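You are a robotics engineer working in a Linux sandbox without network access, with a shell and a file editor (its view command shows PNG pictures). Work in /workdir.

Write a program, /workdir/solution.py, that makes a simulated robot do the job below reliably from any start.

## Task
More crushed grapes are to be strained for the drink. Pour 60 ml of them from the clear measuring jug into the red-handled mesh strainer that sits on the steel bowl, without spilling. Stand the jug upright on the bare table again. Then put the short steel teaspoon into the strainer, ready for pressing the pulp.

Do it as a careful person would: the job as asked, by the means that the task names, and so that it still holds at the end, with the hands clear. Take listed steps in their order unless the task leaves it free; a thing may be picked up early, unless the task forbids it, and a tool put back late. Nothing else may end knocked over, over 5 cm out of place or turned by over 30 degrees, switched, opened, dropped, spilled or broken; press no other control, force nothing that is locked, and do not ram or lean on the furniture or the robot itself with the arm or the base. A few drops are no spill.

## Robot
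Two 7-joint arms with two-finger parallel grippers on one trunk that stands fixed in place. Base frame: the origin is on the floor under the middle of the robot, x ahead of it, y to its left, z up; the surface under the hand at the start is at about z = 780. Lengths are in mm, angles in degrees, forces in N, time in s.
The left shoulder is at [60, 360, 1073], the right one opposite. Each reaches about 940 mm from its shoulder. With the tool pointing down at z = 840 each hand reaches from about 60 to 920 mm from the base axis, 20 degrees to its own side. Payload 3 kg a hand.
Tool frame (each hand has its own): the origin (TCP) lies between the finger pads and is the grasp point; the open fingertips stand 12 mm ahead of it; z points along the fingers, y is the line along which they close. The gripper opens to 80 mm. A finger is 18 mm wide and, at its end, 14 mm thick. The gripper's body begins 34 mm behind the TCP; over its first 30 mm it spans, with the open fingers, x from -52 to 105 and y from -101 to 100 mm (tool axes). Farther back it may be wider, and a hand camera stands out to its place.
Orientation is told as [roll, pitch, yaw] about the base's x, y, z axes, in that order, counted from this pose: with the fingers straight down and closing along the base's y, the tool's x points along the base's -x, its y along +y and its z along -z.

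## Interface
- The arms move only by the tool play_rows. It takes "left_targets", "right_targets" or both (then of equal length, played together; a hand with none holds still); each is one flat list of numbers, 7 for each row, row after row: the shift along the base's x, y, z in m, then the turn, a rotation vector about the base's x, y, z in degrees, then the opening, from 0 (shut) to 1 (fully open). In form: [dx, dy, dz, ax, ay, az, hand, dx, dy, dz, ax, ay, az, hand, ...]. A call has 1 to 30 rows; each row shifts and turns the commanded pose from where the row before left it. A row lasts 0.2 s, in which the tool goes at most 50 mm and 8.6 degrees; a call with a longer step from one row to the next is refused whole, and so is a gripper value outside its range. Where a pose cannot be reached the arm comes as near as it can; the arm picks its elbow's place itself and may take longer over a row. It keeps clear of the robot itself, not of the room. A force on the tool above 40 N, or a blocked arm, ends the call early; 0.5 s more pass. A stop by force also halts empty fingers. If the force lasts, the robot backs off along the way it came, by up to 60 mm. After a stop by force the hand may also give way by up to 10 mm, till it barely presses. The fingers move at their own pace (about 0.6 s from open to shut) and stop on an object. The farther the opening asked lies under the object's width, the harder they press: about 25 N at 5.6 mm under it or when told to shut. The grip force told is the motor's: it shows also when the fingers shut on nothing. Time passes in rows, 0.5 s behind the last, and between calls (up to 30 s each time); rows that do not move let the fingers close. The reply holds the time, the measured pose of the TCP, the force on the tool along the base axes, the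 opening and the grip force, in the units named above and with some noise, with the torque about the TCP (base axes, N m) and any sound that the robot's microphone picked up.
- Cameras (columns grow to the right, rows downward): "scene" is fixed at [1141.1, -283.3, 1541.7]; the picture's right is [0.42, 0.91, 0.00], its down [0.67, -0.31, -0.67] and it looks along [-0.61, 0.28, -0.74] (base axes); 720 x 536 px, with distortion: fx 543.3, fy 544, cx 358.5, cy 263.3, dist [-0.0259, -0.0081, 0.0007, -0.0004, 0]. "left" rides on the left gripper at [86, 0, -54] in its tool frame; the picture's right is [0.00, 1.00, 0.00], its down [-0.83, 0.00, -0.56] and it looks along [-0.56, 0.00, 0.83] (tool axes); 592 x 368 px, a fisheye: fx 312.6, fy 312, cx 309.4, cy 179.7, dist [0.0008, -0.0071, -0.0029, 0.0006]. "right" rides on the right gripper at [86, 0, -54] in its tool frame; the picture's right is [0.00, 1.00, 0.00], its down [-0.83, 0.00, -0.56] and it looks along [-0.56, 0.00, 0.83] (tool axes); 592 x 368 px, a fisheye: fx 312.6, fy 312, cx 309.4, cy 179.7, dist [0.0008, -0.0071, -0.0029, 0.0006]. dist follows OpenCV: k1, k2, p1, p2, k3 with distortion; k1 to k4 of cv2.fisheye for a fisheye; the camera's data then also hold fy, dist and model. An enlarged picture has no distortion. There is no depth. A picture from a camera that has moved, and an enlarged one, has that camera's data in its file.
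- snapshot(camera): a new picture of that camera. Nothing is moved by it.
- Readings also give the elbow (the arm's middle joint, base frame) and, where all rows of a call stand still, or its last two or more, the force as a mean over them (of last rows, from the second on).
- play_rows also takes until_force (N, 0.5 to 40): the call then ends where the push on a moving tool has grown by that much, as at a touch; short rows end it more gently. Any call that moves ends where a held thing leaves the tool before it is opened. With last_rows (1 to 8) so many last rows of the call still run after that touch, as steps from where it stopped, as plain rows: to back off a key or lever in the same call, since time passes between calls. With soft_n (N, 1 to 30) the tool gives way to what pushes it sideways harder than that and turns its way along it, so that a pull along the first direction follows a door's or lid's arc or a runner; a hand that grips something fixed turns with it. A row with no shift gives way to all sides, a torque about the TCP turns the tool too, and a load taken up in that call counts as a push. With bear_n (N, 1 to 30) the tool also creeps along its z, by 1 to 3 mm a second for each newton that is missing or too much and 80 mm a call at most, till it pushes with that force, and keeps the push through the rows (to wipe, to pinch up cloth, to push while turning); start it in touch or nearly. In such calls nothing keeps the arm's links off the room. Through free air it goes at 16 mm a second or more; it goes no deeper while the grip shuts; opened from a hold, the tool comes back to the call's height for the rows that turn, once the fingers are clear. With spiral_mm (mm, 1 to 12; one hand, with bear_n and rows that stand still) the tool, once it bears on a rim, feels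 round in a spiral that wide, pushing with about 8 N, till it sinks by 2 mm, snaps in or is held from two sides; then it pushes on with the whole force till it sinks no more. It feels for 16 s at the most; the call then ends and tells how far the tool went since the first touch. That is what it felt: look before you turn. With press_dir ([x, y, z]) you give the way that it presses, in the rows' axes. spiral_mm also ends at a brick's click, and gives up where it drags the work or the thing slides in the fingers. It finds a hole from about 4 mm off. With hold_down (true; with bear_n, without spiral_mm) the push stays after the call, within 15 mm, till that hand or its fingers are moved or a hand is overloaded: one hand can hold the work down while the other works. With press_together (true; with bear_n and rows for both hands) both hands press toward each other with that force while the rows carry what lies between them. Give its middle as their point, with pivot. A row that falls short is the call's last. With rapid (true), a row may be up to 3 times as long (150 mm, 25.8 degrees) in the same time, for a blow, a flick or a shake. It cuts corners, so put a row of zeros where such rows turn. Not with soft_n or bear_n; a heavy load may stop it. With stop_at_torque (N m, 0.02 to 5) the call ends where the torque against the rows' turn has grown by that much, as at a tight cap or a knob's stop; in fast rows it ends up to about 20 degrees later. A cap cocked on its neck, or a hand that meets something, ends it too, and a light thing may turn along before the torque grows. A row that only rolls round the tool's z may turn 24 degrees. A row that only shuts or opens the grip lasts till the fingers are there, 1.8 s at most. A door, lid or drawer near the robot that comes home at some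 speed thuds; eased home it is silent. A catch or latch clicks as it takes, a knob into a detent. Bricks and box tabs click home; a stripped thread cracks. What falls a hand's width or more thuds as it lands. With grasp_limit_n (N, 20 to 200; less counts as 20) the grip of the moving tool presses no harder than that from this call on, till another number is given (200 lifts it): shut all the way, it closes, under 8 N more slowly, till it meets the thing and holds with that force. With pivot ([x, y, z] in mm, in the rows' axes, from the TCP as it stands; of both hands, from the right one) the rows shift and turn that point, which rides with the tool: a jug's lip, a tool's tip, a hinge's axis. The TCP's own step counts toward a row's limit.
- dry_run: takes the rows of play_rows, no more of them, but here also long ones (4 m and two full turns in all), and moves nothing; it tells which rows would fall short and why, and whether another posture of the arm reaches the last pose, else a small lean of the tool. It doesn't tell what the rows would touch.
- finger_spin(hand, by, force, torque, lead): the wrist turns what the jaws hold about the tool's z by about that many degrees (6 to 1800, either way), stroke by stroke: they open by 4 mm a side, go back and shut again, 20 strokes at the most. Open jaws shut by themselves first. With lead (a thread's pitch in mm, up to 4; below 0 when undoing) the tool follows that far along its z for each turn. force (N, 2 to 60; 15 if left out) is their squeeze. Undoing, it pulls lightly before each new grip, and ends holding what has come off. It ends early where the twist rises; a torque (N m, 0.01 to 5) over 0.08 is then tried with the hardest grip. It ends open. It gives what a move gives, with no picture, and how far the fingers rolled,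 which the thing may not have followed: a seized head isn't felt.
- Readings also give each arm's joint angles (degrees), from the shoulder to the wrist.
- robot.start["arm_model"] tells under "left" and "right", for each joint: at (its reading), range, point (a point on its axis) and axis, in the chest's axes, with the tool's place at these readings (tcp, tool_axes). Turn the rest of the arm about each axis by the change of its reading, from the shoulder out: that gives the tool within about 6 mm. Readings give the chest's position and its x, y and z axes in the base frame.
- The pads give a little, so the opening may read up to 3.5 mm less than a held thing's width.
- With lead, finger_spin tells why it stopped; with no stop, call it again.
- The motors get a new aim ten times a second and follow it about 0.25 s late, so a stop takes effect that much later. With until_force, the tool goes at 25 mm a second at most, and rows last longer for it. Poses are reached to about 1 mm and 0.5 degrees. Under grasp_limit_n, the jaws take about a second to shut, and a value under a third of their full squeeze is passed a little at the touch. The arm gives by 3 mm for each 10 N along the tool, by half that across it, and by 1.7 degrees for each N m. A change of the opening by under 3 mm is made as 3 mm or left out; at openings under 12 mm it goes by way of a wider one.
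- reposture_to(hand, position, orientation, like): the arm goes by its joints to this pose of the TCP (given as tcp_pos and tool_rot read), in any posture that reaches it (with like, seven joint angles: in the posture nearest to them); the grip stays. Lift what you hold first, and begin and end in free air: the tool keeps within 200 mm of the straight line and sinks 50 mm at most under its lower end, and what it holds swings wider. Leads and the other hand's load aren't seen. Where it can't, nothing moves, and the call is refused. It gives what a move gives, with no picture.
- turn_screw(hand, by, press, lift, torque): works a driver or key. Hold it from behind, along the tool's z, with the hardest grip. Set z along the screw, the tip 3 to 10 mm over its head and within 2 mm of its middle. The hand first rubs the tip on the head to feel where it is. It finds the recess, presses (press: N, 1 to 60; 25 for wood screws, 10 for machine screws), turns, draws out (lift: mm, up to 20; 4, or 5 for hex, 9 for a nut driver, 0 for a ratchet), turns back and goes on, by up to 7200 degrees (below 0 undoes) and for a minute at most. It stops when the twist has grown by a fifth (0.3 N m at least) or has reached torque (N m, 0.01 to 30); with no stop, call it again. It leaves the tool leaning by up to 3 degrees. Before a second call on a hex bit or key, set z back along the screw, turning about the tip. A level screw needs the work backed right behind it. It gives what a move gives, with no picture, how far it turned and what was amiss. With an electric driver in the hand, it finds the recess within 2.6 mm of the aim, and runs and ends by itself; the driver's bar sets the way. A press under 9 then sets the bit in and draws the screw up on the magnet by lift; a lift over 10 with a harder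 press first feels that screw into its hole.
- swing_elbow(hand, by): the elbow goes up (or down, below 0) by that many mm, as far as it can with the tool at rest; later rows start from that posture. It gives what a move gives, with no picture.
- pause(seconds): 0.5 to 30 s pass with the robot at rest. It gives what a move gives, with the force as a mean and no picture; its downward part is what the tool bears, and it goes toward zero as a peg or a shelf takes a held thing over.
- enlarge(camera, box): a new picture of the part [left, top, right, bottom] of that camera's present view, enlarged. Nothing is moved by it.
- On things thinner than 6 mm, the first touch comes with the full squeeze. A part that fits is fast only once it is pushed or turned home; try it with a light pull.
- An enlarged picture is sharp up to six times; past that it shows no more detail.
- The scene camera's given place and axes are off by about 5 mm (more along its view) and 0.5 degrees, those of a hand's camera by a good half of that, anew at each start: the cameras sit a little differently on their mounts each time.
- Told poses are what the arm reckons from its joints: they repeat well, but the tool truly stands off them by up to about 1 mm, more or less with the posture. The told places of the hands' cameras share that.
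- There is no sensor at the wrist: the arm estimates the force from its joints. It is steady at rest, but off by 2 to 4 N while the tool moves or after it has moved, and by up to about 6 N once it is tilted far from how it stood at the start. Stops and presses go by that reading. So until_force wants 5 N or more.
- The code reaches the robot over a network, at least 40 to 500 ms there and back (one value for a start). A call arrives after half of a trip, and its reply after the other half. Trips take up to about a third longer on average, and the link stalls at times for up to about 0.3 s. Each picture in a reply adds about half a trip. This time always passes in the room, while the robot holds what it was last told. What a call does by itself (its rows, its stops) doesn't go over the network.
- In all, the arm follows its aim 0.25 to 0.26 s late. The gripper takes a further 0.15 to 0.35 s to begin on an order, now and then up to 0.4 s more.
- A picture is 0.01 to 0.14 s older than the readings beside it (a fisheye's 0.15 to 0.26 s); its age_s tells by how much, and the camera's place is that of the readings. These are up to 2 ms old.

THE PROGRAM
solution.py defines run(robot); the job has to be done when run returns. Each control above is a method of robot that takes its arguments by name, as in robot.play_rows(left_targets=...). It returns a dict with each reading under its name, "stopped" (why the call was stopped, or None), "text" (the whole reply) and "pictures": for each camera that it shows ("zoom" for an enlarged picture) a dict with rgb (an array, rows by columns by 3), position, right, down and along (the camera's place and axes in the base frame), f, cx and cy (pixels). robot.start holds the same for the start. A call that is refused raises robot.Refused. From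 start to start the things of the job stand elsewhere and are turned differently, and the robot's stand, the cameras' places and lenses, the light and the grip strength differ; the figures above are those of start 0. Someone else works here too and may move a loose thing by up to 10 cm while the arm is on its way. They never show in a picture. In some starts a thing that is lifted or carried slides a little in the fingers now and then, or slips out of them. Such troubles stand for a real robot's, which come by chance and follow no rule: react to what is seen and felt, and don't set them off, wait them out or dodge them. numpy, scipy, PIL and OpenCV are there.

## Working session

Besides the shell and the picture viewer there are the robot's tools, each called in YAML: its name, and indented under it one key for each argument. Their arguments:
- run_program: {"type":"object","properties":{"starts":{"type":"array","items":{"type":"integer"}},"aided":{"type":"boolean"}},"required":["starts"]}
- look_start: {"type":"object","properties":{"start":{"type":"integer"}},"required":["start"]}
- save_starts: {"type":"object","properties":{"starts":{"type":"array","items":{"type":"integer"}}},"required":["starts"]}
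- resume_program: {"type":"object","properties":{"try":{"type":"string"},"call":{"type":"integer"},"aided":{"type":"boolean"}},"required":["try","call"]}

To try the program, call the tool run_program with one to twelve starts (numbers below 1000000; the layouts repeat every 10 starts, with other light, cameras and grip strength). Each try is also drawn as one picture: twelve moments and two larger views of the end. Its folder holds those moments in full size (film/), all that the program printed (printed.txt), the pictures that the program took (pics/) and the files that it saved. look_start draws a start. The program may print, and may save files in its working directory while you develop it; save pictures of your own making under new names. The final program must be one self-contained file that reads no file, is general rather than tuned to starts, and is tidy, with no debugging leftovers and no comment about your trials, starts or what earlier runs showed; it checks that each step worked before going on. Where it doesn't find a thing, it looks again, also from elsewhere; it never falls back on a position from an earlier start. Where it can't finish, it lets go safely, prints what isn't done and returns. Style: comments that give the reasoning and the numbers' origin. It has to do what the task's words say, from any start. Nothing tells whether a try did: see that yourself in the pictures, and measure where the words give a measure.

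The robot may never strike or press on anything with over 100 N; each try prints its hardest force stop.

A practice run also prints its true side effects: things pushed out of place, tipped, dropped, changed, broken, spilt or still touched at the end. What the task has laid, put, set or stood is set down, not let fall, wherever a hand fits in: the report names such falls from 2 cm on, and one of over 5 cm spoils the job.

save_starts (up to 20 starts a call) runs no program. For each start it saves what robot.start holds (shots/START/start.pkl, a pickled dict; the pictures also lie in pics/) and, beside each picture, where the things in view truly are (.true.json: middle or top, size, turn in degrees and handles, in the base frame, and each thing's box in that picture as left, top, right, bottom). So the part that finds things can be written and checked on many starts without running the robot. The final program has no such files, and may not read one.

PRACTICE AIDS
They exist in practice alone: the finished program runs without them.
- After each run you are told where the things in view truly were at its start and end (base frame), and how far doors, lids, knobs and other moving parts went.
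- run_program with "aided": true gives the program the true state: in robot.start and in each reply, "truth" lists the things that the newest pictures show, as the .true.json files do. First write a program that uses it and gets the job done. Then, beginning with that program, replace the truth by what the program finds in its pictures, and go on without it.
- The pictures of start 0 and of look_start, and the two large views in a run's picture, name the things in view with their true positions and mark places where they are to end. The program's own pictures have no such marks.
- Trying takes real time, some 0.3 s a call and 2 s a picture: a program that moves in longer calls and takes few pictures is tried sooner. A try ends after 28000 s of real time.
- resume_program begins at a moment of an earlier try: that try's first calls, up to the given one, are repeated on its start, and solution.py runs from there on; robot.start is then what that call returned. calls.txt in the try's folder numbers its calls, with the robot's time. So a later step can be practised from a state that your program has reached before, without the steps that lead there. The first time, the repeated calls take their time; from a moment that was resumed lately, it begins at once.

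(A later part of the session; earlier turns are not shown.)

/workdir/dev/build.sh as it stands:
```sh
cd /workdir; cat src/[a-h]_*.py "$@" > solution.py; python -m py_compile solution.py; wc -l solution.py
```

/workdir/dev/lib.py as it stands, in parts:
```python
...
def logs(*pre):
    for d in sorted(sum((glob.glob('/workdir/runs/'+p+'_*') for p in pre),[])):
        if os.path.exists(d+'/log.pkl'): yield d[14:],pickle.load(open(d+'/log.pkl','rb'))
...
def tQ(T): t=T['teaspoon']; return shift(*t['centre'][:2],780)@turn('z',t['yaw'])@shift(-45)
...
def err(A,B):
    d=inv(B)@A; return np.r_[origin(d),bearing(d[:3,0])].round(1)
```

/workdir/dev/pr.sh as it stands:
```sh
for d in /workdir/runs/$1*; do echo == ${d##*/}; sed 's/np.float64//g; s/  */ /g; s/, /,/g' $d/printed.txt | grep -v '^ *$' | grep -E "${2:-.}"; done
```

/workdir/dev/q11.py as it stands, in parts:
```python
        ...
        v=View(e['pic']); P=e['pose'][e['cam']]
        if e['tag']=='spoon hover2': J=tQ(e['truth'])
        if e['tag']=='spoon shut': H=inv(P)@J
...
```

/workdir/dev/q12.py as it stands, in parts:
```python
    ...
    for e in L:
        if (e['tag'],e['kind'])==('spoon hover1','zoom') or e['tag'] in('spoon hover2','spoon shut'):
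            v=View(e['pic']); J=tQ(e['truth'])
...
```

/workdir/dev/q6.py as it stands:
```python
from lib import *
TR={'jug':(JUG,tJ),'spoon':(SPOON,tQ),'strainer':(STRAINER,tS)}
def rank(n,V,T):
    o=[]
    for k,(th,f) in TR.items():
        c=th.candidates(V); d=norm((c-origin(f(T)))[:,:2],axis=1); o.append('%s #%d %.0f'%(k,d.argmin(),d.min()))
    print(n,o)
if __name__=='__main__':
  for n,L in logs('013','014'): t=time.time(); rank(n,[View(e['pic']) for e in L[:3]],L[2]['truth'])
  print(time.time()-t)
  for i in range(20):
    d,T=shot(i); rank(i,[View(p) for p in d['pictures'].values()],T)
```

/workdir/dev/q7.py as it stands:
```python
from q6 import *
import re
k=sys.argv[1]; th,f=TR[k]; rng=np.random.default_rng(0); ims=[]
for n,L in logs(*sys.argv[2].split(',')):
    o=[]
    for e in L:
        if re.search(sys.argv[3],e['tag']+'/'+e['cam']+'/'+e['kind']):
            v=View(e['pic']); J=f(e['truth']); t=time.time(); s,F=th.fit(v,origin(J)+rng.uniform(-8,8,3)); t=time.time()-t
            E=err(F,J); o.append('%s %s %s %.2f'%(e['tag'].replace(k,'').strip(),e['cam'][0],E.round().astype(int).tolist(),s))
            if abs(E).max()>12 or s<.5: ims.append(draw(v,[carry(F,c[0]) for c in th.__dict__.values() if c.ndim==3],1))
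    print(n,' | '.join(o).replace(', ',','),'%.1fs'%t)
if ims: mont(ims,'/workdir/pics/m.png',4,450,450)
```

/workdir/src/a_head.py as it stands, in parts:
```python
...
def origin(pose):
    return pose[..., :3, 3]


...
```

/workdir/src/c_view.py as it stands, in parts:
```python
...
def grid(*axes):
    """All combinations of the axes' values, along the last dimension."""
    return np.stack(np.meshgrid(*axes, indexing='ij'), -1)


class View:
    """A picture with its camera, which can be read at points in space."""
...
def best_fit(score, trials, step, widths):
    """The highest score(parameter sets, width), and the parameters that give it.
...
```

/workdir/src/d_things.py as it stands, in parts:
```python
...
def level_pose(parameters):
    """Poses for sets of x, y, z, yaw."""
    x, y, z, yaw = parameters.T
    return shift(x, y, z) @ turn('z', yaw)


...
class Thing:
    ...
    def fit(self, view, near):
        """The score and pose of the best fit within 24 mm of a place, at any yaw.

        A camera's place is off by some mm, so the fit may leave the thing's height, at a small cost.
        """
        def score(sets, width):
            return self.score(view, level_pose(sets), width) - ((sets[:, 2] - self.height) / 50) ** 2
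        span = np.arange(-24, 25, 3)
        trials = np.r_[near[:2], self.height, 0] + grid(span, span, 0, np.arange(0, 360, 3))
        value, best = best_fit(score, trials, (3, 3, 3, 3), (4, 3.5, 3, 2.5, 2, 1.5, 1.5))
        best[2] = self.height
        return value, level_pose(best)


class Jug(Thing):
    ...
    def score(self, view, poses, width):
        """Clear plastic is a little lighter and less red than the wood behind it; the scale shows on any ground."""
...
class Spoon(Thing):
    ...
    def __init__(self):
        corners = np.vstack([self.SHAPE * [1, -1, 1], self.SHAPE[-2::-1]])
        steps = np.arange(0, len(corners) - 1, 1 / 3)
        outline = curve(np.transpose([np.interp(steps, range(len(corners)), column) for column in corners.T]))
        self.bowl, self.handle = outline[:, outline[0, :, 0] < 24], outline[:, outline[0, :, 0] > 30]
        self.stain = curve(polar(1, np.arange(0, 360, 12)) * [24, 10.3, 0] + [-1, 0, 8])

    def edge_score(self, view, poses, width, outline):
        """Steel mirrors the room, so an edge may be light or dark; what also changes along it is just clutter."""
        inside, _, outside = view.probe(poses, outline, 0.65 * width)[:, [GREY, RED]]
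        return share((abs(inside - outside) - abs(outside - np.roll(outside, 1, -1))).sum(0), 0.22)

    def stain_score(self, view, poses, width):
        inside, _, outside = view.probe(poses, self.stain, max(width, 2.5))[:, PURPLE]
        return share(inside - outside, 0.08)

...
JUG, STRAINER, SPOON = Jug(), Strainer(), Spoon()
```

```bash
cd /workdir && wc -l src/* && cd dev && cat > q13.py <<'EOF'
from q6 import *
ims=[]
for n,L in logs('014'):
    if n[4:] not in('start8','start16'): continue
    for e in L:
        if (e['tag'],e['kind'])==('spoon hover1','zoom') or e['tag'] in('spoon hover2',) or (e['tag'],e['cam'])==('survey spoon','left'):
            v=View(e['pic']); J=tQ(e['truth']); s,F=SPOON.fit(v,origin(J)); P=F[None]
            r=np.arange(-6,7,1.); s2,x=best_fit(lambda X,w:SPOON.score(v,J@level_pose(X),w),grid(r,r,r[::2]*1.5,[-1,0,1]),(1,1,2,1),(1.5,1.5,1.5)); Q=(J@level_pose(x))[None]
            print(n,e['tag'],round(s,2),err(F,J),round(s2,2),x.round(1),[np.round([SPOON.stain_score(v,P,1.5),SPOON.edge_score(v,P,1.5,SPOON.bowl),SPOON.edge_score(v,P,1.5,SPOON.handle)],2).ravel() for P in (P,Q)])
EOF
python q13.py
```

```text
   96 src/a_head.py
  142 src/b_arm.py
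   90 src/c_view.py
  156 src/d_things.py
   48 src/e_gauge.py
  107 src/f_kitchen.py
  385 src/g_job.py
   29 src/h_run.py
 1053 total
014_start16 survey spoon 0.55 [ 4.7 -9.7  0.   1.4] 0.54 [-4.   2.9 -4.9  1.6] [array([0.48, 0.32, 0.4 ], dtype=float32), array([0.44, 0.48, 0.77], dtype=float32)]
014_start16 spoon hover1 0.78 [ 1.3 -1.4  0.  -0.5] 0.8 [ 1.6 -1.4  7.8 -0.6] [array([0.66, 0.68, 0.77], dtype=float32), array([0.72, 0.85, 0.93], dtype=float32)]
014_start16 spoon hover2 0.82 [ 2.2 -1.   0.  -0.9] 0.83 [ 0.8 -1.6  3.5 -0.4] [array([0.8 , 0.62, 0.83], dtype=float32), array([0.8 , 0.8 , 0.91], dtype=float32)]
014_start8 survey spoon 0.61 [0.6 0.4 0.  0.1] 0.69 [ 1.   5.9  9.8 -1.6] [array([0.54, 0.5 , 0.77], dtype=float32), array([0.61, 0.83, 0.72], dtype=float32)]
014_start8 spoon hover1 0.54 [ 1.  -0.5  0.   1.6] 0.67 [-1.7  1.3 12.8 -0.4] [array([0.68, 0.36, 0.75], dtype=float32), array([0.51, 0.83, 0.85], dtype=float32)]
014_start8 spoon hover2 0.59 [0.5 0.3 0.  0.7] 0.73 [-0.2  1.  10.2 -0.4] [array([0.6 , 0.21, 0.74], dtype=float32), array([0.54, 0.88, 0.95], dtype=float32)]
```

```bash
cd /workdir && sed -i 's/\[24, 10.3, 0\]/[23, 9.7, 0]/; s/best_fit(score, trials, (3, 3, 3, 3)/best_fit(score, trials, (3, 3, 6, 3)/; s/- self.height) \/ 50) \*\* 2/- self.height) \/ 60) ** 2/' src/d_things.py && cd dev && python q7.py spoon 013,014 'survey spoon|spoon hover1.*zoom|spoon hover2' | grep -o ' 0\.[0-9][0-9]' | tr -d '\n'; echo;  python q7.py jug 013,014 'survey jug|jug hover1.*zoom|jug hover2'; cd ..; bash dev/build.sh dev/hook.py
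```

```text
 0.50 0.62 0.82 0.82 0.74 0.78 0.73 0.82 0.77 0.78 0.55 0.68 0.57 0.76 0.80 0.80 0.69 0.82 0.78 0.63 0.57 0.72 0.77 0.69 0.83 0.80 0.61 0.79 0.79 0.81 0.65 0.80 0.75 0.56 0.71
013_start0 survey l [-2,-1,0,0] 0.58 | survey r [4,-2,0,0] 0.70 | survey s [-1,10,0,-1] 0.40 | hover1 l [1,-3,0,-2] 0.77 | hover2 l [-1,-2,0,-1] 0.68 1.3s
014_start1 survey l [-4,2,0,0] 0.87 | survey r [2,3,0,0] 0.75 | survey s [-3,-3,0,18] 0.28 | hover1 l [1,2,0,0] 0.80 | hover2 l [1,2,0,-1] 0.65 1.2s
014_start16 survey l [-3,-2,0,1] 0.67 | survey r [-1,4,0,0] 0.68 | survey s [-1,-9,0,-1] 0.61 | hover1 l [4,1,0,-2] 0.88 | hover2 l [2,1,0,1] 0.68 1.0s
014_start2 survey l [-2,-2,0,1] 0.65 | survey r [4,0,0,-1] 0.83 | survey s [-5,7,0,1] 0.62 | hover1 l [-3,-1,0,0] 0.72 | hover2 l [-3,-1,0,0] 0.57 0.9s
014_start3 survey l [-1,6,0,-1] 0.89 | survey r [-3,-3,0,0] 0.72 | survey s [-2,-8,0,0] 0.59 | hover1 l [2,-4,0,1] 0.83 | hover2 l [2,-4,0,0] 0.64 1.0s
014_start5 survey l [0,-5,0,0] 0.65 | survey r [1,-1,0,1] 0.79 | survey s [2,-2,0,0] 0.86 | hover1 l [4,0,0,-2] 0.88 | hover2 l [4,0,0,-2] 0.67 1.2s
014_start8 survey l [-3,2,0,6] 0.48 | survey r [3,-2,0,0] 0.57 | survey s [-3,-3,0,0] 0.72 | hover1 l [-3,-3,0,1] 0.78 | hover2 l [-2,-3,0,1] 0.70 0.9s
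1105 solution.py
```

run_program:
  starts: [107,108]
  aided: true

```text
start 107: the program ran to its end; ended at 172 s after 132 calls; force stops 0; side effects: none; picture: runs/016_start107/film.png
truly, at the start (base frame, mm): measuring jug middle [398.0, 407.0, 852.0], turned 153.0 degrees; mesh strainer middle [693.0, 71.0, 830.0], turned -112.0 degrees; dark wooden table top [770.0, 50.0, 780.0], turned -90.0 degrees; teaspoon middle [423.0, -240.0, 784.0], turned 103.0 degrees; black grape middle [624.0, 390.0, 791.0], turned -83.0 degrees; black grape middle [615.0, 414.0, 790.0], turned -174.0 degrees; black grape middle [610.0, 441.0, 791.0], turned 67.0 degrees; black grape middle [656.0, 385.0, 791.0], turned 39.0 degrees; black grape middle [657.0, 418.0, 791.0], turned 119.0 degrees; black grape middle [628.0, 457.0, 790.0], turned 144.0 degrees; grape dish middle [660.0, 425.0, 798.0], turned -90.0 degrees; black grape middle [655.0, 445.0, 790.0], turned -19.0 degrees; black grape middle [694.0, 381.0, 791.0], turned -145.0 degrees; black grape middle [686.0, 403.0, 790.0], turned -62.0 degrees; black grape middle [680.0, 431.0, 791.0], turned -44.0 degrees; black grape middle [650.0, 471.0, 790.0], turned 12.0 degrees
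truly, at the end (base frame, mm): measuring jug middle [397.0, 409.0, 852.0], turned 154.0 degrees; mesh strainer middle [692.0, 71.0, 830.0], turned -112.0 degrees; teaspoon middle [720.0, 41.0, 841.0], turned -164.0 degrees; steel bowl middle [744.0, 48.0, 812.0], turned -90.0 degrees; pineapple print placemat middle [748.0, 50.0, 781.0], its own corners [[568.0, 310.0, 781.0], [568.0, -210.0, 781.0], [928.0, -210.0, 781.0], [928.0, 310.0, 781.0]], 100% lying open; shaker top middle [1010.0, 175.0, 958.0], turned -90.0 degrees; cocktail shaker middle [1010.0, 175.0, 851.0], turned -90.0 degrees; ice cube middle [640.0, -267.0, 792.0], turned 102.0 degrees; ribbed glass middle [790.0, -285.0, 838.0], turned -90.0 degrees; ribbed glass middle [1040.0, -10.0, 838.0], turned -56.0 degrees; bar spoon middle [965.0, -110.0, 784.0], turned -90.0 degrees; ice cube middle [656.0, -296.0, 792.0], turned 146.0 degrees; ice cube middle [614.0, -289.0, 792.0], turned -104.0 degrees; ice cube middle [690.0, -301.0, 792.0], turned 3.0 degrees; black grape middle [694.0, 381.0, 791.0], turned -145.0 degrees; black grape middle [656.0, 385.0, 791.0], turned 39.0 degrees
truly, parts that move: kitchen scale tare button slides from 0 (shut) to 2 (open) mm: -0 at the start, -0 to -0 on the way, -0 at the end

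start 108: the program ran to its end; ended at 199 s after 122 calls; force stops 0; side effects: none; picture: runs/016_start108/film.png
truly, at the start (base frame, mm): measuring jug middle [411.0, 384.0, 852.0], turned -52.0 degrees; mesh strainer middle [693.0, 71.0, 830.0], turned -112.0 degrees; dark wooden table top [770.0, 50.0, 780.0], turned -90.0 degrees; teaspoon middle [498.0, 149.0, 784.0], turned 75.0 degrees; black grape middle [615.0, 414.0, 790.0], turned -174.0 degrees; black grape middle [610.0, 441.0, 791.0], turned 67.0 degrees; black grape middle [624.0, 390.0, 791.0], turned -83.0 degrees; ice cube middle [640.0, -267.0, 792.0], turned 102.0 degrees; ribbed glass middle [790.0, -285.0, 838.0], turned -90.0 degrees; black grape middle [628.0, 457.0, 790.0], turned 144.0 degrees; steel bowl middle [745.0, 48.0, 812.0], turned -90.0 degrees; black grape middle [656.0, 385.0, 791.0], turned 39.0 degrees; black grape middle [657.0, 418.0, 791.0], turned 119.0 degrees; ice cube middle [614.0, -289.0, 792.0], turned -104.0 degrees; grape dish middle [660.0, 425.0, 798.0], turned -90.0 degrees; ice cube middle [656.0, -296.0, 792.0], turned 146.0 degrees
truly, at the end (base frame, mm): measuring jug middle [411.0, 384.0, 852.0], turned -52.0 degrees; mesh strainer middle [693.0, 71.0, 830.0], turned -112.0 degrees; teaspoon middle [498.0, 149.0, 784.0], turned 75.0 degrees; black grape middle [615.0, 414.0, 790.0], turned -174.0 degrees; black grape middle [624.0, 390.0, 791.0], turned -83.0 degrees; black grape middle [610.0, 441.0, 791.0], turned 67.0 degrees; black grape middle [628.0, 457.0, 790.0], turned 144.0 degrees; black grape middle [656.0, 385.0, 791.0], turned 39.0 degrees; black grape middle [657.0, 418.0, 791.0], turned 119.0 degrees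; grape dish middle [660.0, 425.0, 798.0], turned -90.0 degrees; black grape middle [655.0, 445.0, 790.0], turned -19.0 degrees; black grape middle [650.0, 471.0, 790.0], turned 12.0 degrees; black grape middle [686.0, 403.0, 790.0], turned -62.0 degrees; black grape middle [680.0, 431.0, 791.0], turned -44.0 degrees; black grape middle [694.0, 381.0, 791.0], turned -145.0 degrees; black grape middle [682.0, 467.0, 791.0], turned -5.0 degrees
```

```bash
cd /workdir; bash dev/pr.sh 016_start107 | cut -c1-170 | tr '\n' '|' | sed 's/ level//g'; echo; bash dev/pr.sh 016_start108 | cut -c1-190 | head -40; tail -3 runs/016_start108/printed.txt | cut -c1-200
```

```text
== 016_start107|#3 fit 3 strainer left 0.72 [753,51,162] err [-1,-4,4]|#3 fit 4 jug left 0.85 [413,398,153] err [-2,1,0]|#3 fit 5 teaspoon right 0.55 [430,-283,101] err [1,3,-2]|#3 fit 6 teaspoon left 0.62 [437,-284,104] err [0,-3,1]|#3 plan_pour room 8 z 117 heading 86|#17 fit 7 jug left 0.83 [411,402,153] err [1,-1,0]|#20 fit 8 jug left 0.76 [411,402,154] err [1,-1,1]|#26 match 9 0.76 [1,-3,-2] 2.9|#30 match 10 0.79 [0,1,1] 2.9|#30 fit 11 strainer right 0.83 [753,45,154] err [-3,2,-4]|#40 match 12 0.56 [-2,4,2] 2.9|#47 fit 13 strainer right 0.84 [751,48,155] err [-1,0,-3]|#47 fit 14 strainer right 0.68 [751,47,5] err [-1,0,-153]|#47 gauge [747.6 44.5 852.3] 0.67|#46.7 60.0 25.3 0.16|#46.7 60.0 25.3 0.15|#46.7 60.0 25.3 0.16|#47 match 18 0.64 [-1,1,0] 2.9|#53.5 63.9 25.3 0.16|#54 match 20 0.66 [-1,1,0] 2.9|#55.5 67.8 24.9 0.16|#56 match 22 0.68 [-1,2,0] 2.9|#57.5 72.3 25.3 0.15|#58 match 24 0.68 [-2,1,0] 2.9|#59.5 75.9 25.3 0.16|#60 match 26 0.67 [-1,2,1] 2.9|#61.3 78.0 24.9 0.16|#61 match 28 0.66 [-1,1,0] 2.9|#63.1 80.0 25.3 0.17|#63 match 30 0.65 [-1,1,0] 2.9|#65.0 82.1 28.2 0.25|#65 match 32 0.65 [-1,1,0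] 2.9|#66.9 84.0 33.8 0.27|#68.3 84.0 38.9 0.29|#69.7 84.0 44.4 0.31|#71.1 83.9 49.1 0.33|#72.4 84.0 51.8 0.33|#73.7 84.0 55.8 0.32|#75.0 84.0 59.3 0.30|#76.5 84.0 62.9 0.34|#77.8 84.2 65.3 0.31|#79.3 85.0 68.5 0.33|#80.7 84.9 71.7 0.34|#82.1 85.0 72.3 0.37|#83.5 86.2 72.3 0.37|#84.8 87.1 73.0 0.38|#86.2 87.4 73.0 0.37|#87.5 89.5 73.0 0.38|#88.9 89.9 72.3 0.37|#90.3 91.1 77.0 0.34|#91.7 91.0 82.4 0.37|#93.9 70.9 87.3 0.36|#93.9 70.9 87.3 0.34|#93.9 70.9 87.3 0.37|#94 match 55 0.64 [0,1,0] 2.9|Poured 62 ml.|#102 bare [0. 0. 0.]|#102 match 58 0.62 [-1,1,0] 2.9|#112 match 59 0.87 [-1,3,1] 2.9|#115 match 60 0.86 [-1,2,1] 2.9|#117 stop stand_jug.return_jug.set_down stopped in row 19 (left hand): the force on the tool changed by as muc [382.9,451.2,898.6] [-0.4,0.7,-2.2] 2.9|#121 match 61 0.85 [0,0,1] 2.9|#129 fit 62 jug left 0.64 [410,402,155] err [0,1,1]|#129 plan_spoon right -164|#138 fit 63 teaspoon right 0.66 [433,-284,102] err [0,0,-1]|#141 fit 64 teaspoon right 0.77 [433,-284,102] err [0,0,-1]|#143 stop lay_spoon.take_spoon stopped in row 11 (right hand): the force on the tool changed by as mu [418.3,-217.0,794.3] [-1.6,-0.6,1.0] 30.4|#157 spoon slide [-5.3 0. 0. ] 6.4|#157 fit 66 strainer left 0.88 [752,51,162] err [-1,-4,4]|#171 fit 67 strainer right 0.88 [749,51,157] err [1,-2,-1]|#171 lies_in 67 0.5887442|Done.|#171 real 827 pics 68|
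== 016_start108
#4 fit 3 strainer left 0.62 [753,50,162] err [-2,-3,4]
#4 fit 4 jug left 0.19 [726,40,-103] err [480,36,-51]
#4 fit 5 jug right 0.16 [710,43,150] err [468,26,-158]
#4 fit 6 jug scene 0.23 [717,38,50] err [476,28,102]
#4 fit 7 jug left 0.62 [400,396,-52] err [-2,-1,0]
#4 fit 8 teaspoon left 0.67 [485,107,75] err [1,2,0]
#4 plan_pour room 1 z 117 heading 86
#4 plan_pour room 8 z 117 heading 86
#17 fit 9 jug left 0.61 [401,393,-51] err [2,-2,1]
#20 fit 10 jug left 0.37 [401,393,-46] err [2,-2,6]
Setback: the jug is not where it was.
#28 fit 14 jug left 0.18 [723,41,-105] err [477,35,-53]
#28 fit 15 jug right 0.17 [707,43,149] err [466,23,-159]
#28 fit 16 jug scene 0.22 [717,38,50] err [476,28,102]
#28 fit 17 jug left 0.62 [400,397,-52] err [-2,0,0]
#28 plan_pour room 1 z 117 heading 86
#28 plan_pour room 8 z 117 heading 86
#40 fit 18 jug left 0.60 [402,393,-51] err [2,-2,1]
#44 fit 19 jug left 0.37 [401,393,-45] err [2,-2,7]
Setback: the jug is not where it was.
#52 fit 23 jug left 0.23 [680,81,15] err [419,25,67]
#52 fit 24 jug right 0.14 [673,64,23] err [429,9,75]
#52 fit 25 jug scene 0.18 [686,75,34] err [428,27,86]
#52 fit 26 jug left 0.62 [400,397,-52] err [-2,-1,0]
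#52 plan_pour room 1 z 117 heading 86
#52 plan_pour room 8 z 117 heading 86
#66 fit 27 jug left 0.61 [401,393,-51] err [2,-2,1]
#69 fit 28 jug left 0.38 [401,393,-44] err [2,-2,8]
Setback: the jug is not where it was.
#78 fit 32 jug left 0.18 [724,41,-103] err [478,36,-51]
#78 fit 33 jug right 0.15 [706,42,150] err [466,21,-158]
#78 fit 34 jug scene 0.23 [717,37,50] err [476,28,102]
#78 fit 35 jug left 0.62 [400,397,-52] err [-2,-1,0]
#78 plan_pour room 1 z 117 heading 86
#78 plan_pour room 8 z 117 heading 86
#92 fit 36 jug left 0.61 [401,393,-51] err [2,-2,1]
#95 fit 37 jug left 0.37 [402,393,-45] err [2,-2,7]
Setback: the jug is not where it was.
#104 fit 41 jug left 0.18 [725,43,145] err [477,37,-163]
Not done: pour 60 ml into the strainer; stand the jug on the bare table; put the teaspoon into the strainer.
#199 real 413 pics 74
                                                                                                                                                                                                        
```

View /workdir/runs/016_start107/film.png

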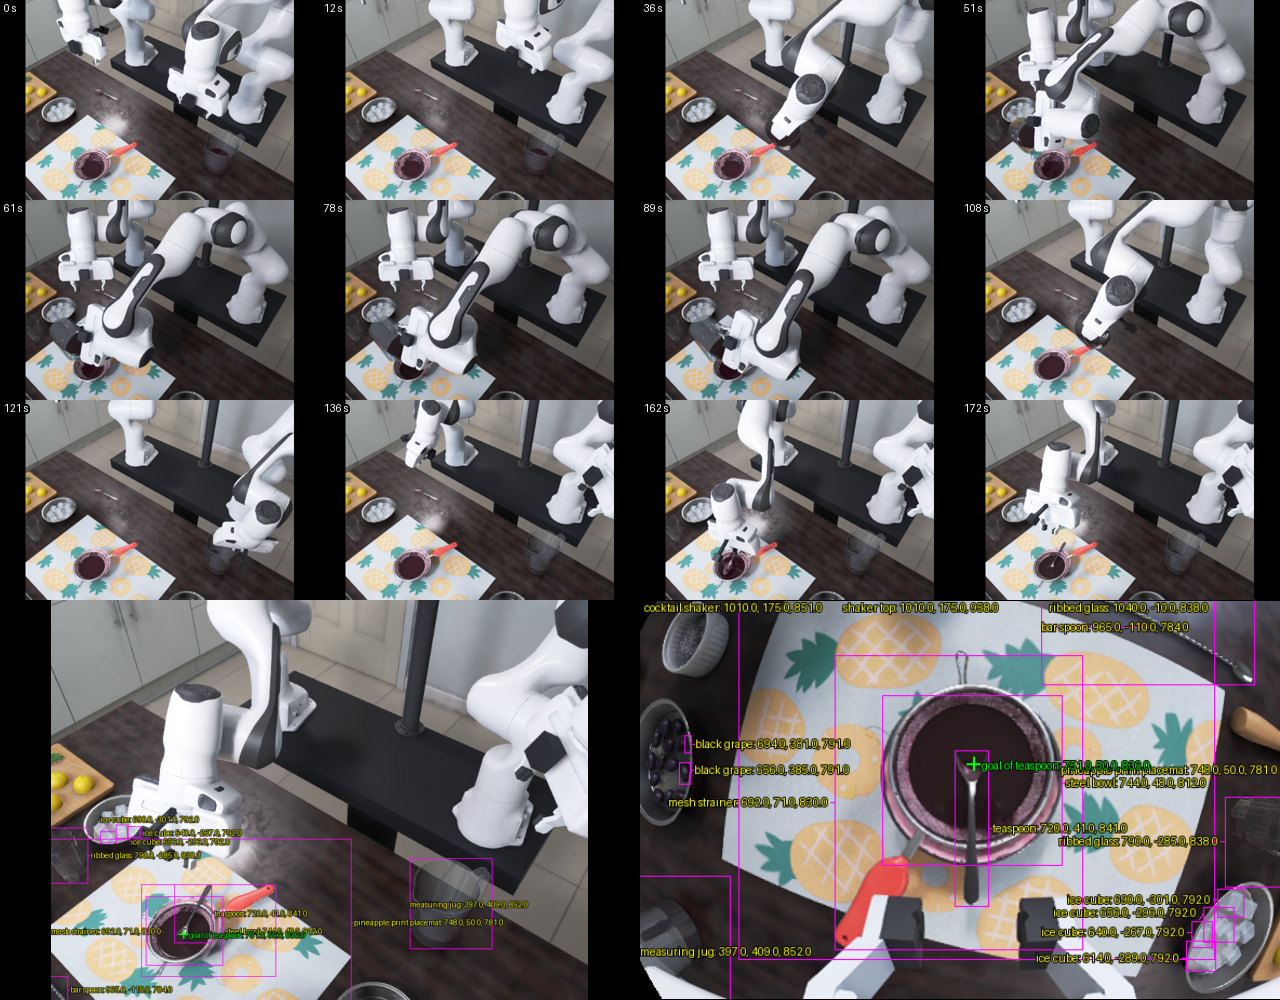

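```bash
cd /workdir && wc -l src/* && cat src/a_head.py src/b_arm.py src/c_view.py
```

```text
   96 src/a_head.py
  142 src/b_arm.py
   90 src/c_view.py
  156 src/d_things.py
   48 src/e_gauge.py
  107 src/f_kitchen.py
  385 src/g_job.py
   29 src/h_run.py
 1053 total
"""Pour 60 ml of crushed grapes from the jug into the strainer, stand the jug
on the bare table and lay the teaspoon into the strainer.

Things are found by fitting their outlines to the pictures. One hand pours
while the camera of the other reads the level of the pulp in the strainer.
Lengths are in mm, angles in degrees; a pose is a 4 x 4 matrix.
"""
import itertools
import time

import cv2
import numpy as np
from numpy.linalg import inv, norm
from scipy.spatial.transform import Rotation

AMOUNT = 60.0      # ml, from the task
TABLE = 780.0      # height of the table, from the robot's description
UP = np.array([0.0, 0.0, 1.0])
DOWN = np.diag([-1.0, 1.0, -1.0, 1.0])   # the tool at roll = pitch = yaw = 0


class Setback(Exception):
    """A step did not work and is worth another try; the text tells what was seen or felt."""


class Impasse(Exception):
    """A step can't be done."""


# ------------------------------------------------------------------ poses

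def shift(x=0.0, y=0.0, z=0.0):
    """A translation; arrays give a stack of poses."""
    offset = np.stack(np.broadcast_arrays(x, y, z), -1)
    pose = np.tile(np.eye(4), offset.shape[:-1] + (1, 1))
    pose[..., :3, 3] = offset
    return pose


def turn(axis, degrees):
    """A rotation about 'x', 'y' or 'z'; an array gives a stack of poses."""
    angle = np.radians(degrees)
    i, j = {'x': (1, 2), 'y': (2, 0), 'z': (0, 1)}[axis]
    pose = np.tile(np.eye(4), np.shape(angle) + (1, 1))
    pose[..., i, i] = pose[..., j, j] = np.cos(angle)
    pose[..., j, i], pose[..., i, j] = np.sin(angle), -np.sin(angle)
    return pose


def compose(position, rotation):
    pose = shift(*position)
    pose[:3, :3] = rotation.as_matrix()
    return pose


def origin(pose):
    return pose[..., :3, 3]


def carry(pose, points):
    """Points (n, 3) of a thing's own frame, in the frame that holds the pose(s)."""
    return points @ np.swapaxes(pose[..., :3, :3], -1, -2) + pose[..., None, :3, 3]


def unit(vectors):
    return vectors / np.maximum(norm(vectors, axis=-1, keepdims=True), 1e-9)


def bearing(vector):
    return np.degrees(np.arctan2(vector[1], vector[0]))


def wrap(degrees):
    return (degrees + 180) % 360 - 180


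def polar(radius, degrees, height=0.0):
    angle = np.radians(degrees)
    return np.stack(np.broadcast_arrays(radius * np.cos(angle), radius * np.sin(angle), height), -1)


def difference(a, b):
    """The shift and the rotation vector (base axes) that lead from pose a to pose b."""
    return origin(b) - origin(a), Rotation.from_matrix(b[:3, :3] @ a[:3, :3].T).as_rotvec(degrees=True)


def line(a, b, mm, degrees, yaw=0.0):
    """Poses from a to b in even steps; on the way the tool swings by yaw about the vertical."""
    move, rest = origin(b) - origin(a), difference(a, turn('z', -yaw) @ b)[1]
    count = max(1, int(np.ceil(max(norm(move) / mm, (norm(rest) + abs(yaw)) / degrees))))
    first = Rotation.from_matrix(a[:3, :3])
    return [compose(origin(a) + t * move, Rotation.from_rotvec(t * yaw * UP, degrees=True)
                    * Rotation.from_rotvec(t * rest, degrees=True) * first)
            for t in np.arange(1, count + 1) / count]


# ------------------------------------------------------------------- arms

# Step per row (mm, degrees); the robot allows 50 and 8.6.
BRISK, LADEN, GENTLE, FEELING = (40, 8), (22, 7), (10, 3), (1.5, 1)
CLEAR_HEIGHT = TABLE + 220   # the jug, 145 mm, is the tallest thing near the work
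AMPLE_ROOM = 25    # degrees to the nearest joint limit
# The hand camera in the tool frame: it looks 34.3 degrees across the fingers.
HAND_CAMERA = shift(86, 0, -54) @ turn('y', -34.3)


def viewpoint(target, distance, heading, elevation):
    """The tool pose from which the hand camera looks down at the target along heading."""
    return (shift(*target) @ turn('z', heading) @ turn('y', elevation - 90) @ DOWN
            @ shift(z=-distance) @ inv(HAND_CAMERA))


class Arm:
    """One arm with its gripper. Its kinematic model serves to choose between grasps and ways."""

    def __init__(self, robot, name, readings):
        self.robot, self.name, self.readings = robot, name, readings
        self.side = 1 if name == 'left' else -1
        self.opening = 80.0
        model = robot.start['arm_model'][name]
        chest = compose(robot.start['chest position'], Rotation.from_matrix(robot.start['chest axes']).inv())
        self.zero = np.radians(model['at'])
        # At the end of the last joint's range the robot swings its elbow, which yields 20 degrees more.
        self.low, self.high = np.radians(model['range'] + np.outer(np.eye(7)[6], [-20, 20])).T
        self.points = carry(chest, np.array(model['point']))
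        self.axes = unit(np.array(model['axis'])) @ chest[:3, :3].T
        self.tool = chest @ compose(model['tcp'], Rotation.from_matrix(model['tool_axes']).inv())
        self.shoulder = self.points[0]

    @property
    def pose(self):
        angles = Rotation.from_euler('xyz', self.readings[self.name + '_tool_rot'], degrees=True)
        return compose(self.readings[self.name + '_tcp_pos'], angles) @ DOWN

    @property
    def width(self):
        return self.readings[self.name + '_gripper_width']

    def _forward(self, joints):
        """The tool's pose and Jacobian; 400 mm, about a link's length, count as one radian."""
        chain, axes, points = np.eye(4), [], []
        turns = Rotation.from_rotvec(self.axes * (joints - self.zero)[:, None]).as_matrix()
        for axis, point, rotation in zip(self.axes, self.points, turns):
            axes.append(chain[:3, :3] @ axis)
            points.append(chain[:3, :3] @ point + origin(chain))
            chain[:3, :3] = chain[:3, :3] @ rotation
            chain[:3, 3] = points[-1] - chain[:3, :3] @ point
        tool = chain @ self.tool
        return tool, np.hstack([np.cross(axes, origin(tool) - points) / 400, axes]).T

    def _follow(self, joints, path):
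        """Damped least squares along a path: the least room left to a joint limit, and the last posture."""
        room = 180.0
        for goal in path:
            for k in range(8):
                tool, jacobian = self._forward(joints)
                move, rotation = difference(tool, goal)
                solve = jacobian.T @ inv(jacobian @ jacobian.T + 1e-3 * np.eye(6))
                # The spare joint backs away from the limits, as the robot's own choice of elbow does.
                ease = -0.3 * (k < 4) * ((2 * joints - self.low - self.high) / (self.high - self.low)) ** 5
                step = ease + solve @ (np.r_[move / 400, np.radians(rotation)] - jacobian @ ease)
                joints = np.clip(joints + np.clip(step, -0.3, 0.3), self.low, self.high)
            if norm(move) > 2 or norm(rotation) > 1:
                return -1.0, joints
            room = min(room, np.degrees(np.minimum(joints - self.low, self.high - joints).min()))
        return room, joints

    def plan(self, goals, start=None, joints=None):
        """The room to the joint limits on the way through the goals (below 0: out of reach), and the legs of that way.

        The wrist turns less than a full circle, so the long way round is tried where the short one is tight.
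        """
        if not goals:
            return 180.0, []
        if start is None:
            start, joints = self.pose, np.radians(self.readings[self.name + '_joint angles'])
        change = goals[0][:3, :3] @ start[:3, :3].T
        short = np.degrees(np.arctan2(change[1, 0] - change[0, 1], change[0, 0] + change[1, 1]))
        ways = []
        for yaw in (short, short - np.copysign(360, short)):
            leg = line(start, goals[0], 80, 20, yaw)
            room, after = self._follow(joints, leg)
            later_room, legs = self.plan(goals[1:], goals[0], after)
            ways.append((min(room, later_room), [leg] + legs))
            if ways[0][0] >= AMPLE_ROOM or abs(short) < 20:
                break
        return ways[-1] if ways[-1][0] > ways[0][0] + 2 else ways[0]

    def play(self, path, speed, **options):
        """Run through the poses and return why that was stopped, if it was.

        The rows start from the measured pose, which also makes up for any sag under a load.
        """
        poses = [self.pose]
        for goal in path:
            poses += line(poses[-1], goal, *speed)
        steps = [difference(a, b) for a, b in zip(poses, poses[1:])]
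        rows = np.array([[*move / 1000, *rotation, self.opening / 80] for move, rotation in steps])
        for part in np.array_split(rows, -(-len(rows) // 30)):
            reply = self.robot.play_rows(**{self.name + '_targets': part.ravel().tolist()}, **options)
            self.readings.update(reply)
            if reply['stopped']:
                return reply['stopped']
        return None

    def go(self, path, speed=BRISK):
        """Run through the poses, and make sure that the hand is at the last one."""
        stopped = self.play(path, speed)
        move, rotation = difference(self.pose, path[-1])
        if stopped or norm(move) > 6 or norm(rotation) > 3:
            raise Setback(f'the {self.name} hand did not get to its place ({stopped or "out of reach"})')

    def move(self, *goals, speed=BRISK):
        self.go(sum(self.plan(goals)[1], []), speed)

    def rise(self):
        """Go straight up till the empty hand is clear of all that stands on the table."""
        missing = CLEAR_HEIGHT - self.pose[2, 3]
        if missing > 5:
            self.go([shift(z=missing) @ self.pose], LADEN)

    def stand_by(self, target):
        """Wait high up and out to the side, out of the other arm's way, with the camera on the target."""
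        self.rise()
        self.opening = 80.0
        sight = target - (self.shoulder + [300, 200 * self.side, 150])
        self.move(viewpoint(target, norm(sight), bearing(sight), np.degrees(np.arcsin(-unit(sight)[2]))))

    def feel(self, goal):
        """Creep toward the goal; true if something was met. 6 N is just above the force reading's error."""
        return self.play([goal], FEELING, until_force=6) is not None

    def grip(self, opening):
        """Open or shut, and wait 1.4 s: the fingers take up to 0.75 s to begin and 0.6 s to travel."""
        self.opening = opening
        self.play([self.pose] * 5, GENTLE)



# --------------------------------------------------------------- pictures

# Weights on log(R, G, B). The last two rows sum to 0, so they don't change with the brightness;
# the second is about 0 on brown wood and high on anything stained by grapes.
LAYERS = np.float32([[0.33, 0.33, 0.33], [0.35, -1, 0.65], [1, -0.6, -0.4]])
GREY, PURPLE, RED = range(3)


def curve(points):
    """An outline: points with their tangents. Closed ones run anticlockwise."""
    return np.stack([points, unit(np.gradient(points, axis=0))]).astype(np.float32)


def grid(*axes):
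    """All combinations of the axes' values, along the last dimension."""
    return np.stack(np.meshgrid(*axes, indexing='ij'), -1)


class View:
    """A picture with its camera, which can be read at points in space."""

    def __init__(self, picture):
        self.picture = picture
        axes = [picture[name] for name in ('right', 'down', 'along')]
        self.camera = compose(picture['position'], Rotation.from_matrix(axes).inv())
        self.eye = origin(self.camera)
        self.size = np.array(picture['rgb'].shape[1::-1])
        # Logarithms make contrasts independent of the light; the 25 tames the grain in the dark.
        self.layers = np.log(picture['rgb'].astype(np.float32) + 25) @ LAYERS.T

    def pixels(self, points, camera=None):
        camera = np.float32(self.camera if camera is None else camera)
        x, y, z = np.moveaxis((np.float32(points) - origin(camera)) @ camera[:3, :3], -1, 0)
        lens, k = self.picture, self.picture.get('dist')
        if lens.get('model') == 'fisheye':
            radius = np.hypot(x, y) + 1e-6
            angle = np.arctan2(radius, z)
            scale = angle * np.polyval(np.float32([*k[::-1], 1]), angle * angle) / radius
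            u, v = x * scale, y * scale
        else:
            u, v = x / np.maximum(z, 1), y / np.maximum(z, 1)
            if k is not None:
                square = np.minimum(u * u + v * v, 2)   # the polynomial folds back far outside the picture
                scale = np.polyval(np.float32([k[4], k[1], k[0], 1]), square)
                u, v = (u * scale + 2 * k[2] * u * v + k[3] * (square + 2 * u * u),
                        v * scale + 2 * k[3] * u * v + k[2] * (square + 2 * v * v))
        return np.float32(np.stack([lens['cx'] + lens['f'] * u, lens['cy'] + lens.get('fy', lens['f']) * v], -1))

    def read(self, points, blur=0.0):
        """The layers (first dimension) at the points, blurred by so many mm; NaN outside the picture."""
        layers = self.layers
        if blur:
            distance = norm(points.reshape(-1, 3)[::7].mean(0) - self.eye)
            layers = cv2.GaussianBlur(layers, (0, 0), max(0.6, blur * self.picture['f'] / distance))
        pixels = self.pixels(points).reshape(-1, points.shape[-2], 2)
        values = cv2.remap(layers, pixels, None, cv2.INTER_LINEAR, borderValue=(np.nan,) * 3)
        return np.moveaxis(values.reshape(points.shape), -1, 0)

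    def across(self, points, tangents):
        """Unit vectors square to a curve and to the line of sight; seen from above, they point out of an outline."""
        return unit(np.cross(points - np.float32(self.eye), tangents))

    def probe(self, poses, outline, width):
        """The layers at width mm inside an outline, on it and as far outside it, for a stack of poses."""
        points, tangents = outline[:, None] @ np.swapaxes(np.float32(poses[:, :3, :3]), 1, 2)
        points += origin(poses)[:, None]
        side = width * self.across(points, tangents)
        return np.swapaxes(self.read(np.stack([points - side, points, points + side]), width / 2.5), 0, 1)


def share(contrast, typical):
    """About the share of an outline's points that show a contrast; a few glaring ones can't outvote the rest."""
    return np.nan_to_num(np.tanh(contrast / typical)).mean(-1)


def best_fit(score, trials, step, widths):
    """The highest score(parameter sets, width), and the parameters that give it.

    The trials are scored with the first, widest probe. The best is then refined
    on ever finer grids of 5 values a parameter, with ever narrower probes.
    """
    trials = trials.reshape(-1, len(step))
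    around = np.array(list(itertools.product((0, -1, 1, -2, 2), repeat=len(step)))) * step
    for k, width in enumerate(widths):
        scores = np.concatenate([score(part, width) for part in np.array_split(trials, len(trials) // 2000 + 1)])
        best = trials[scores.argmax()]
        trials = best + around * 0.6 ** (k + 1)
    return scores.max(), best
```

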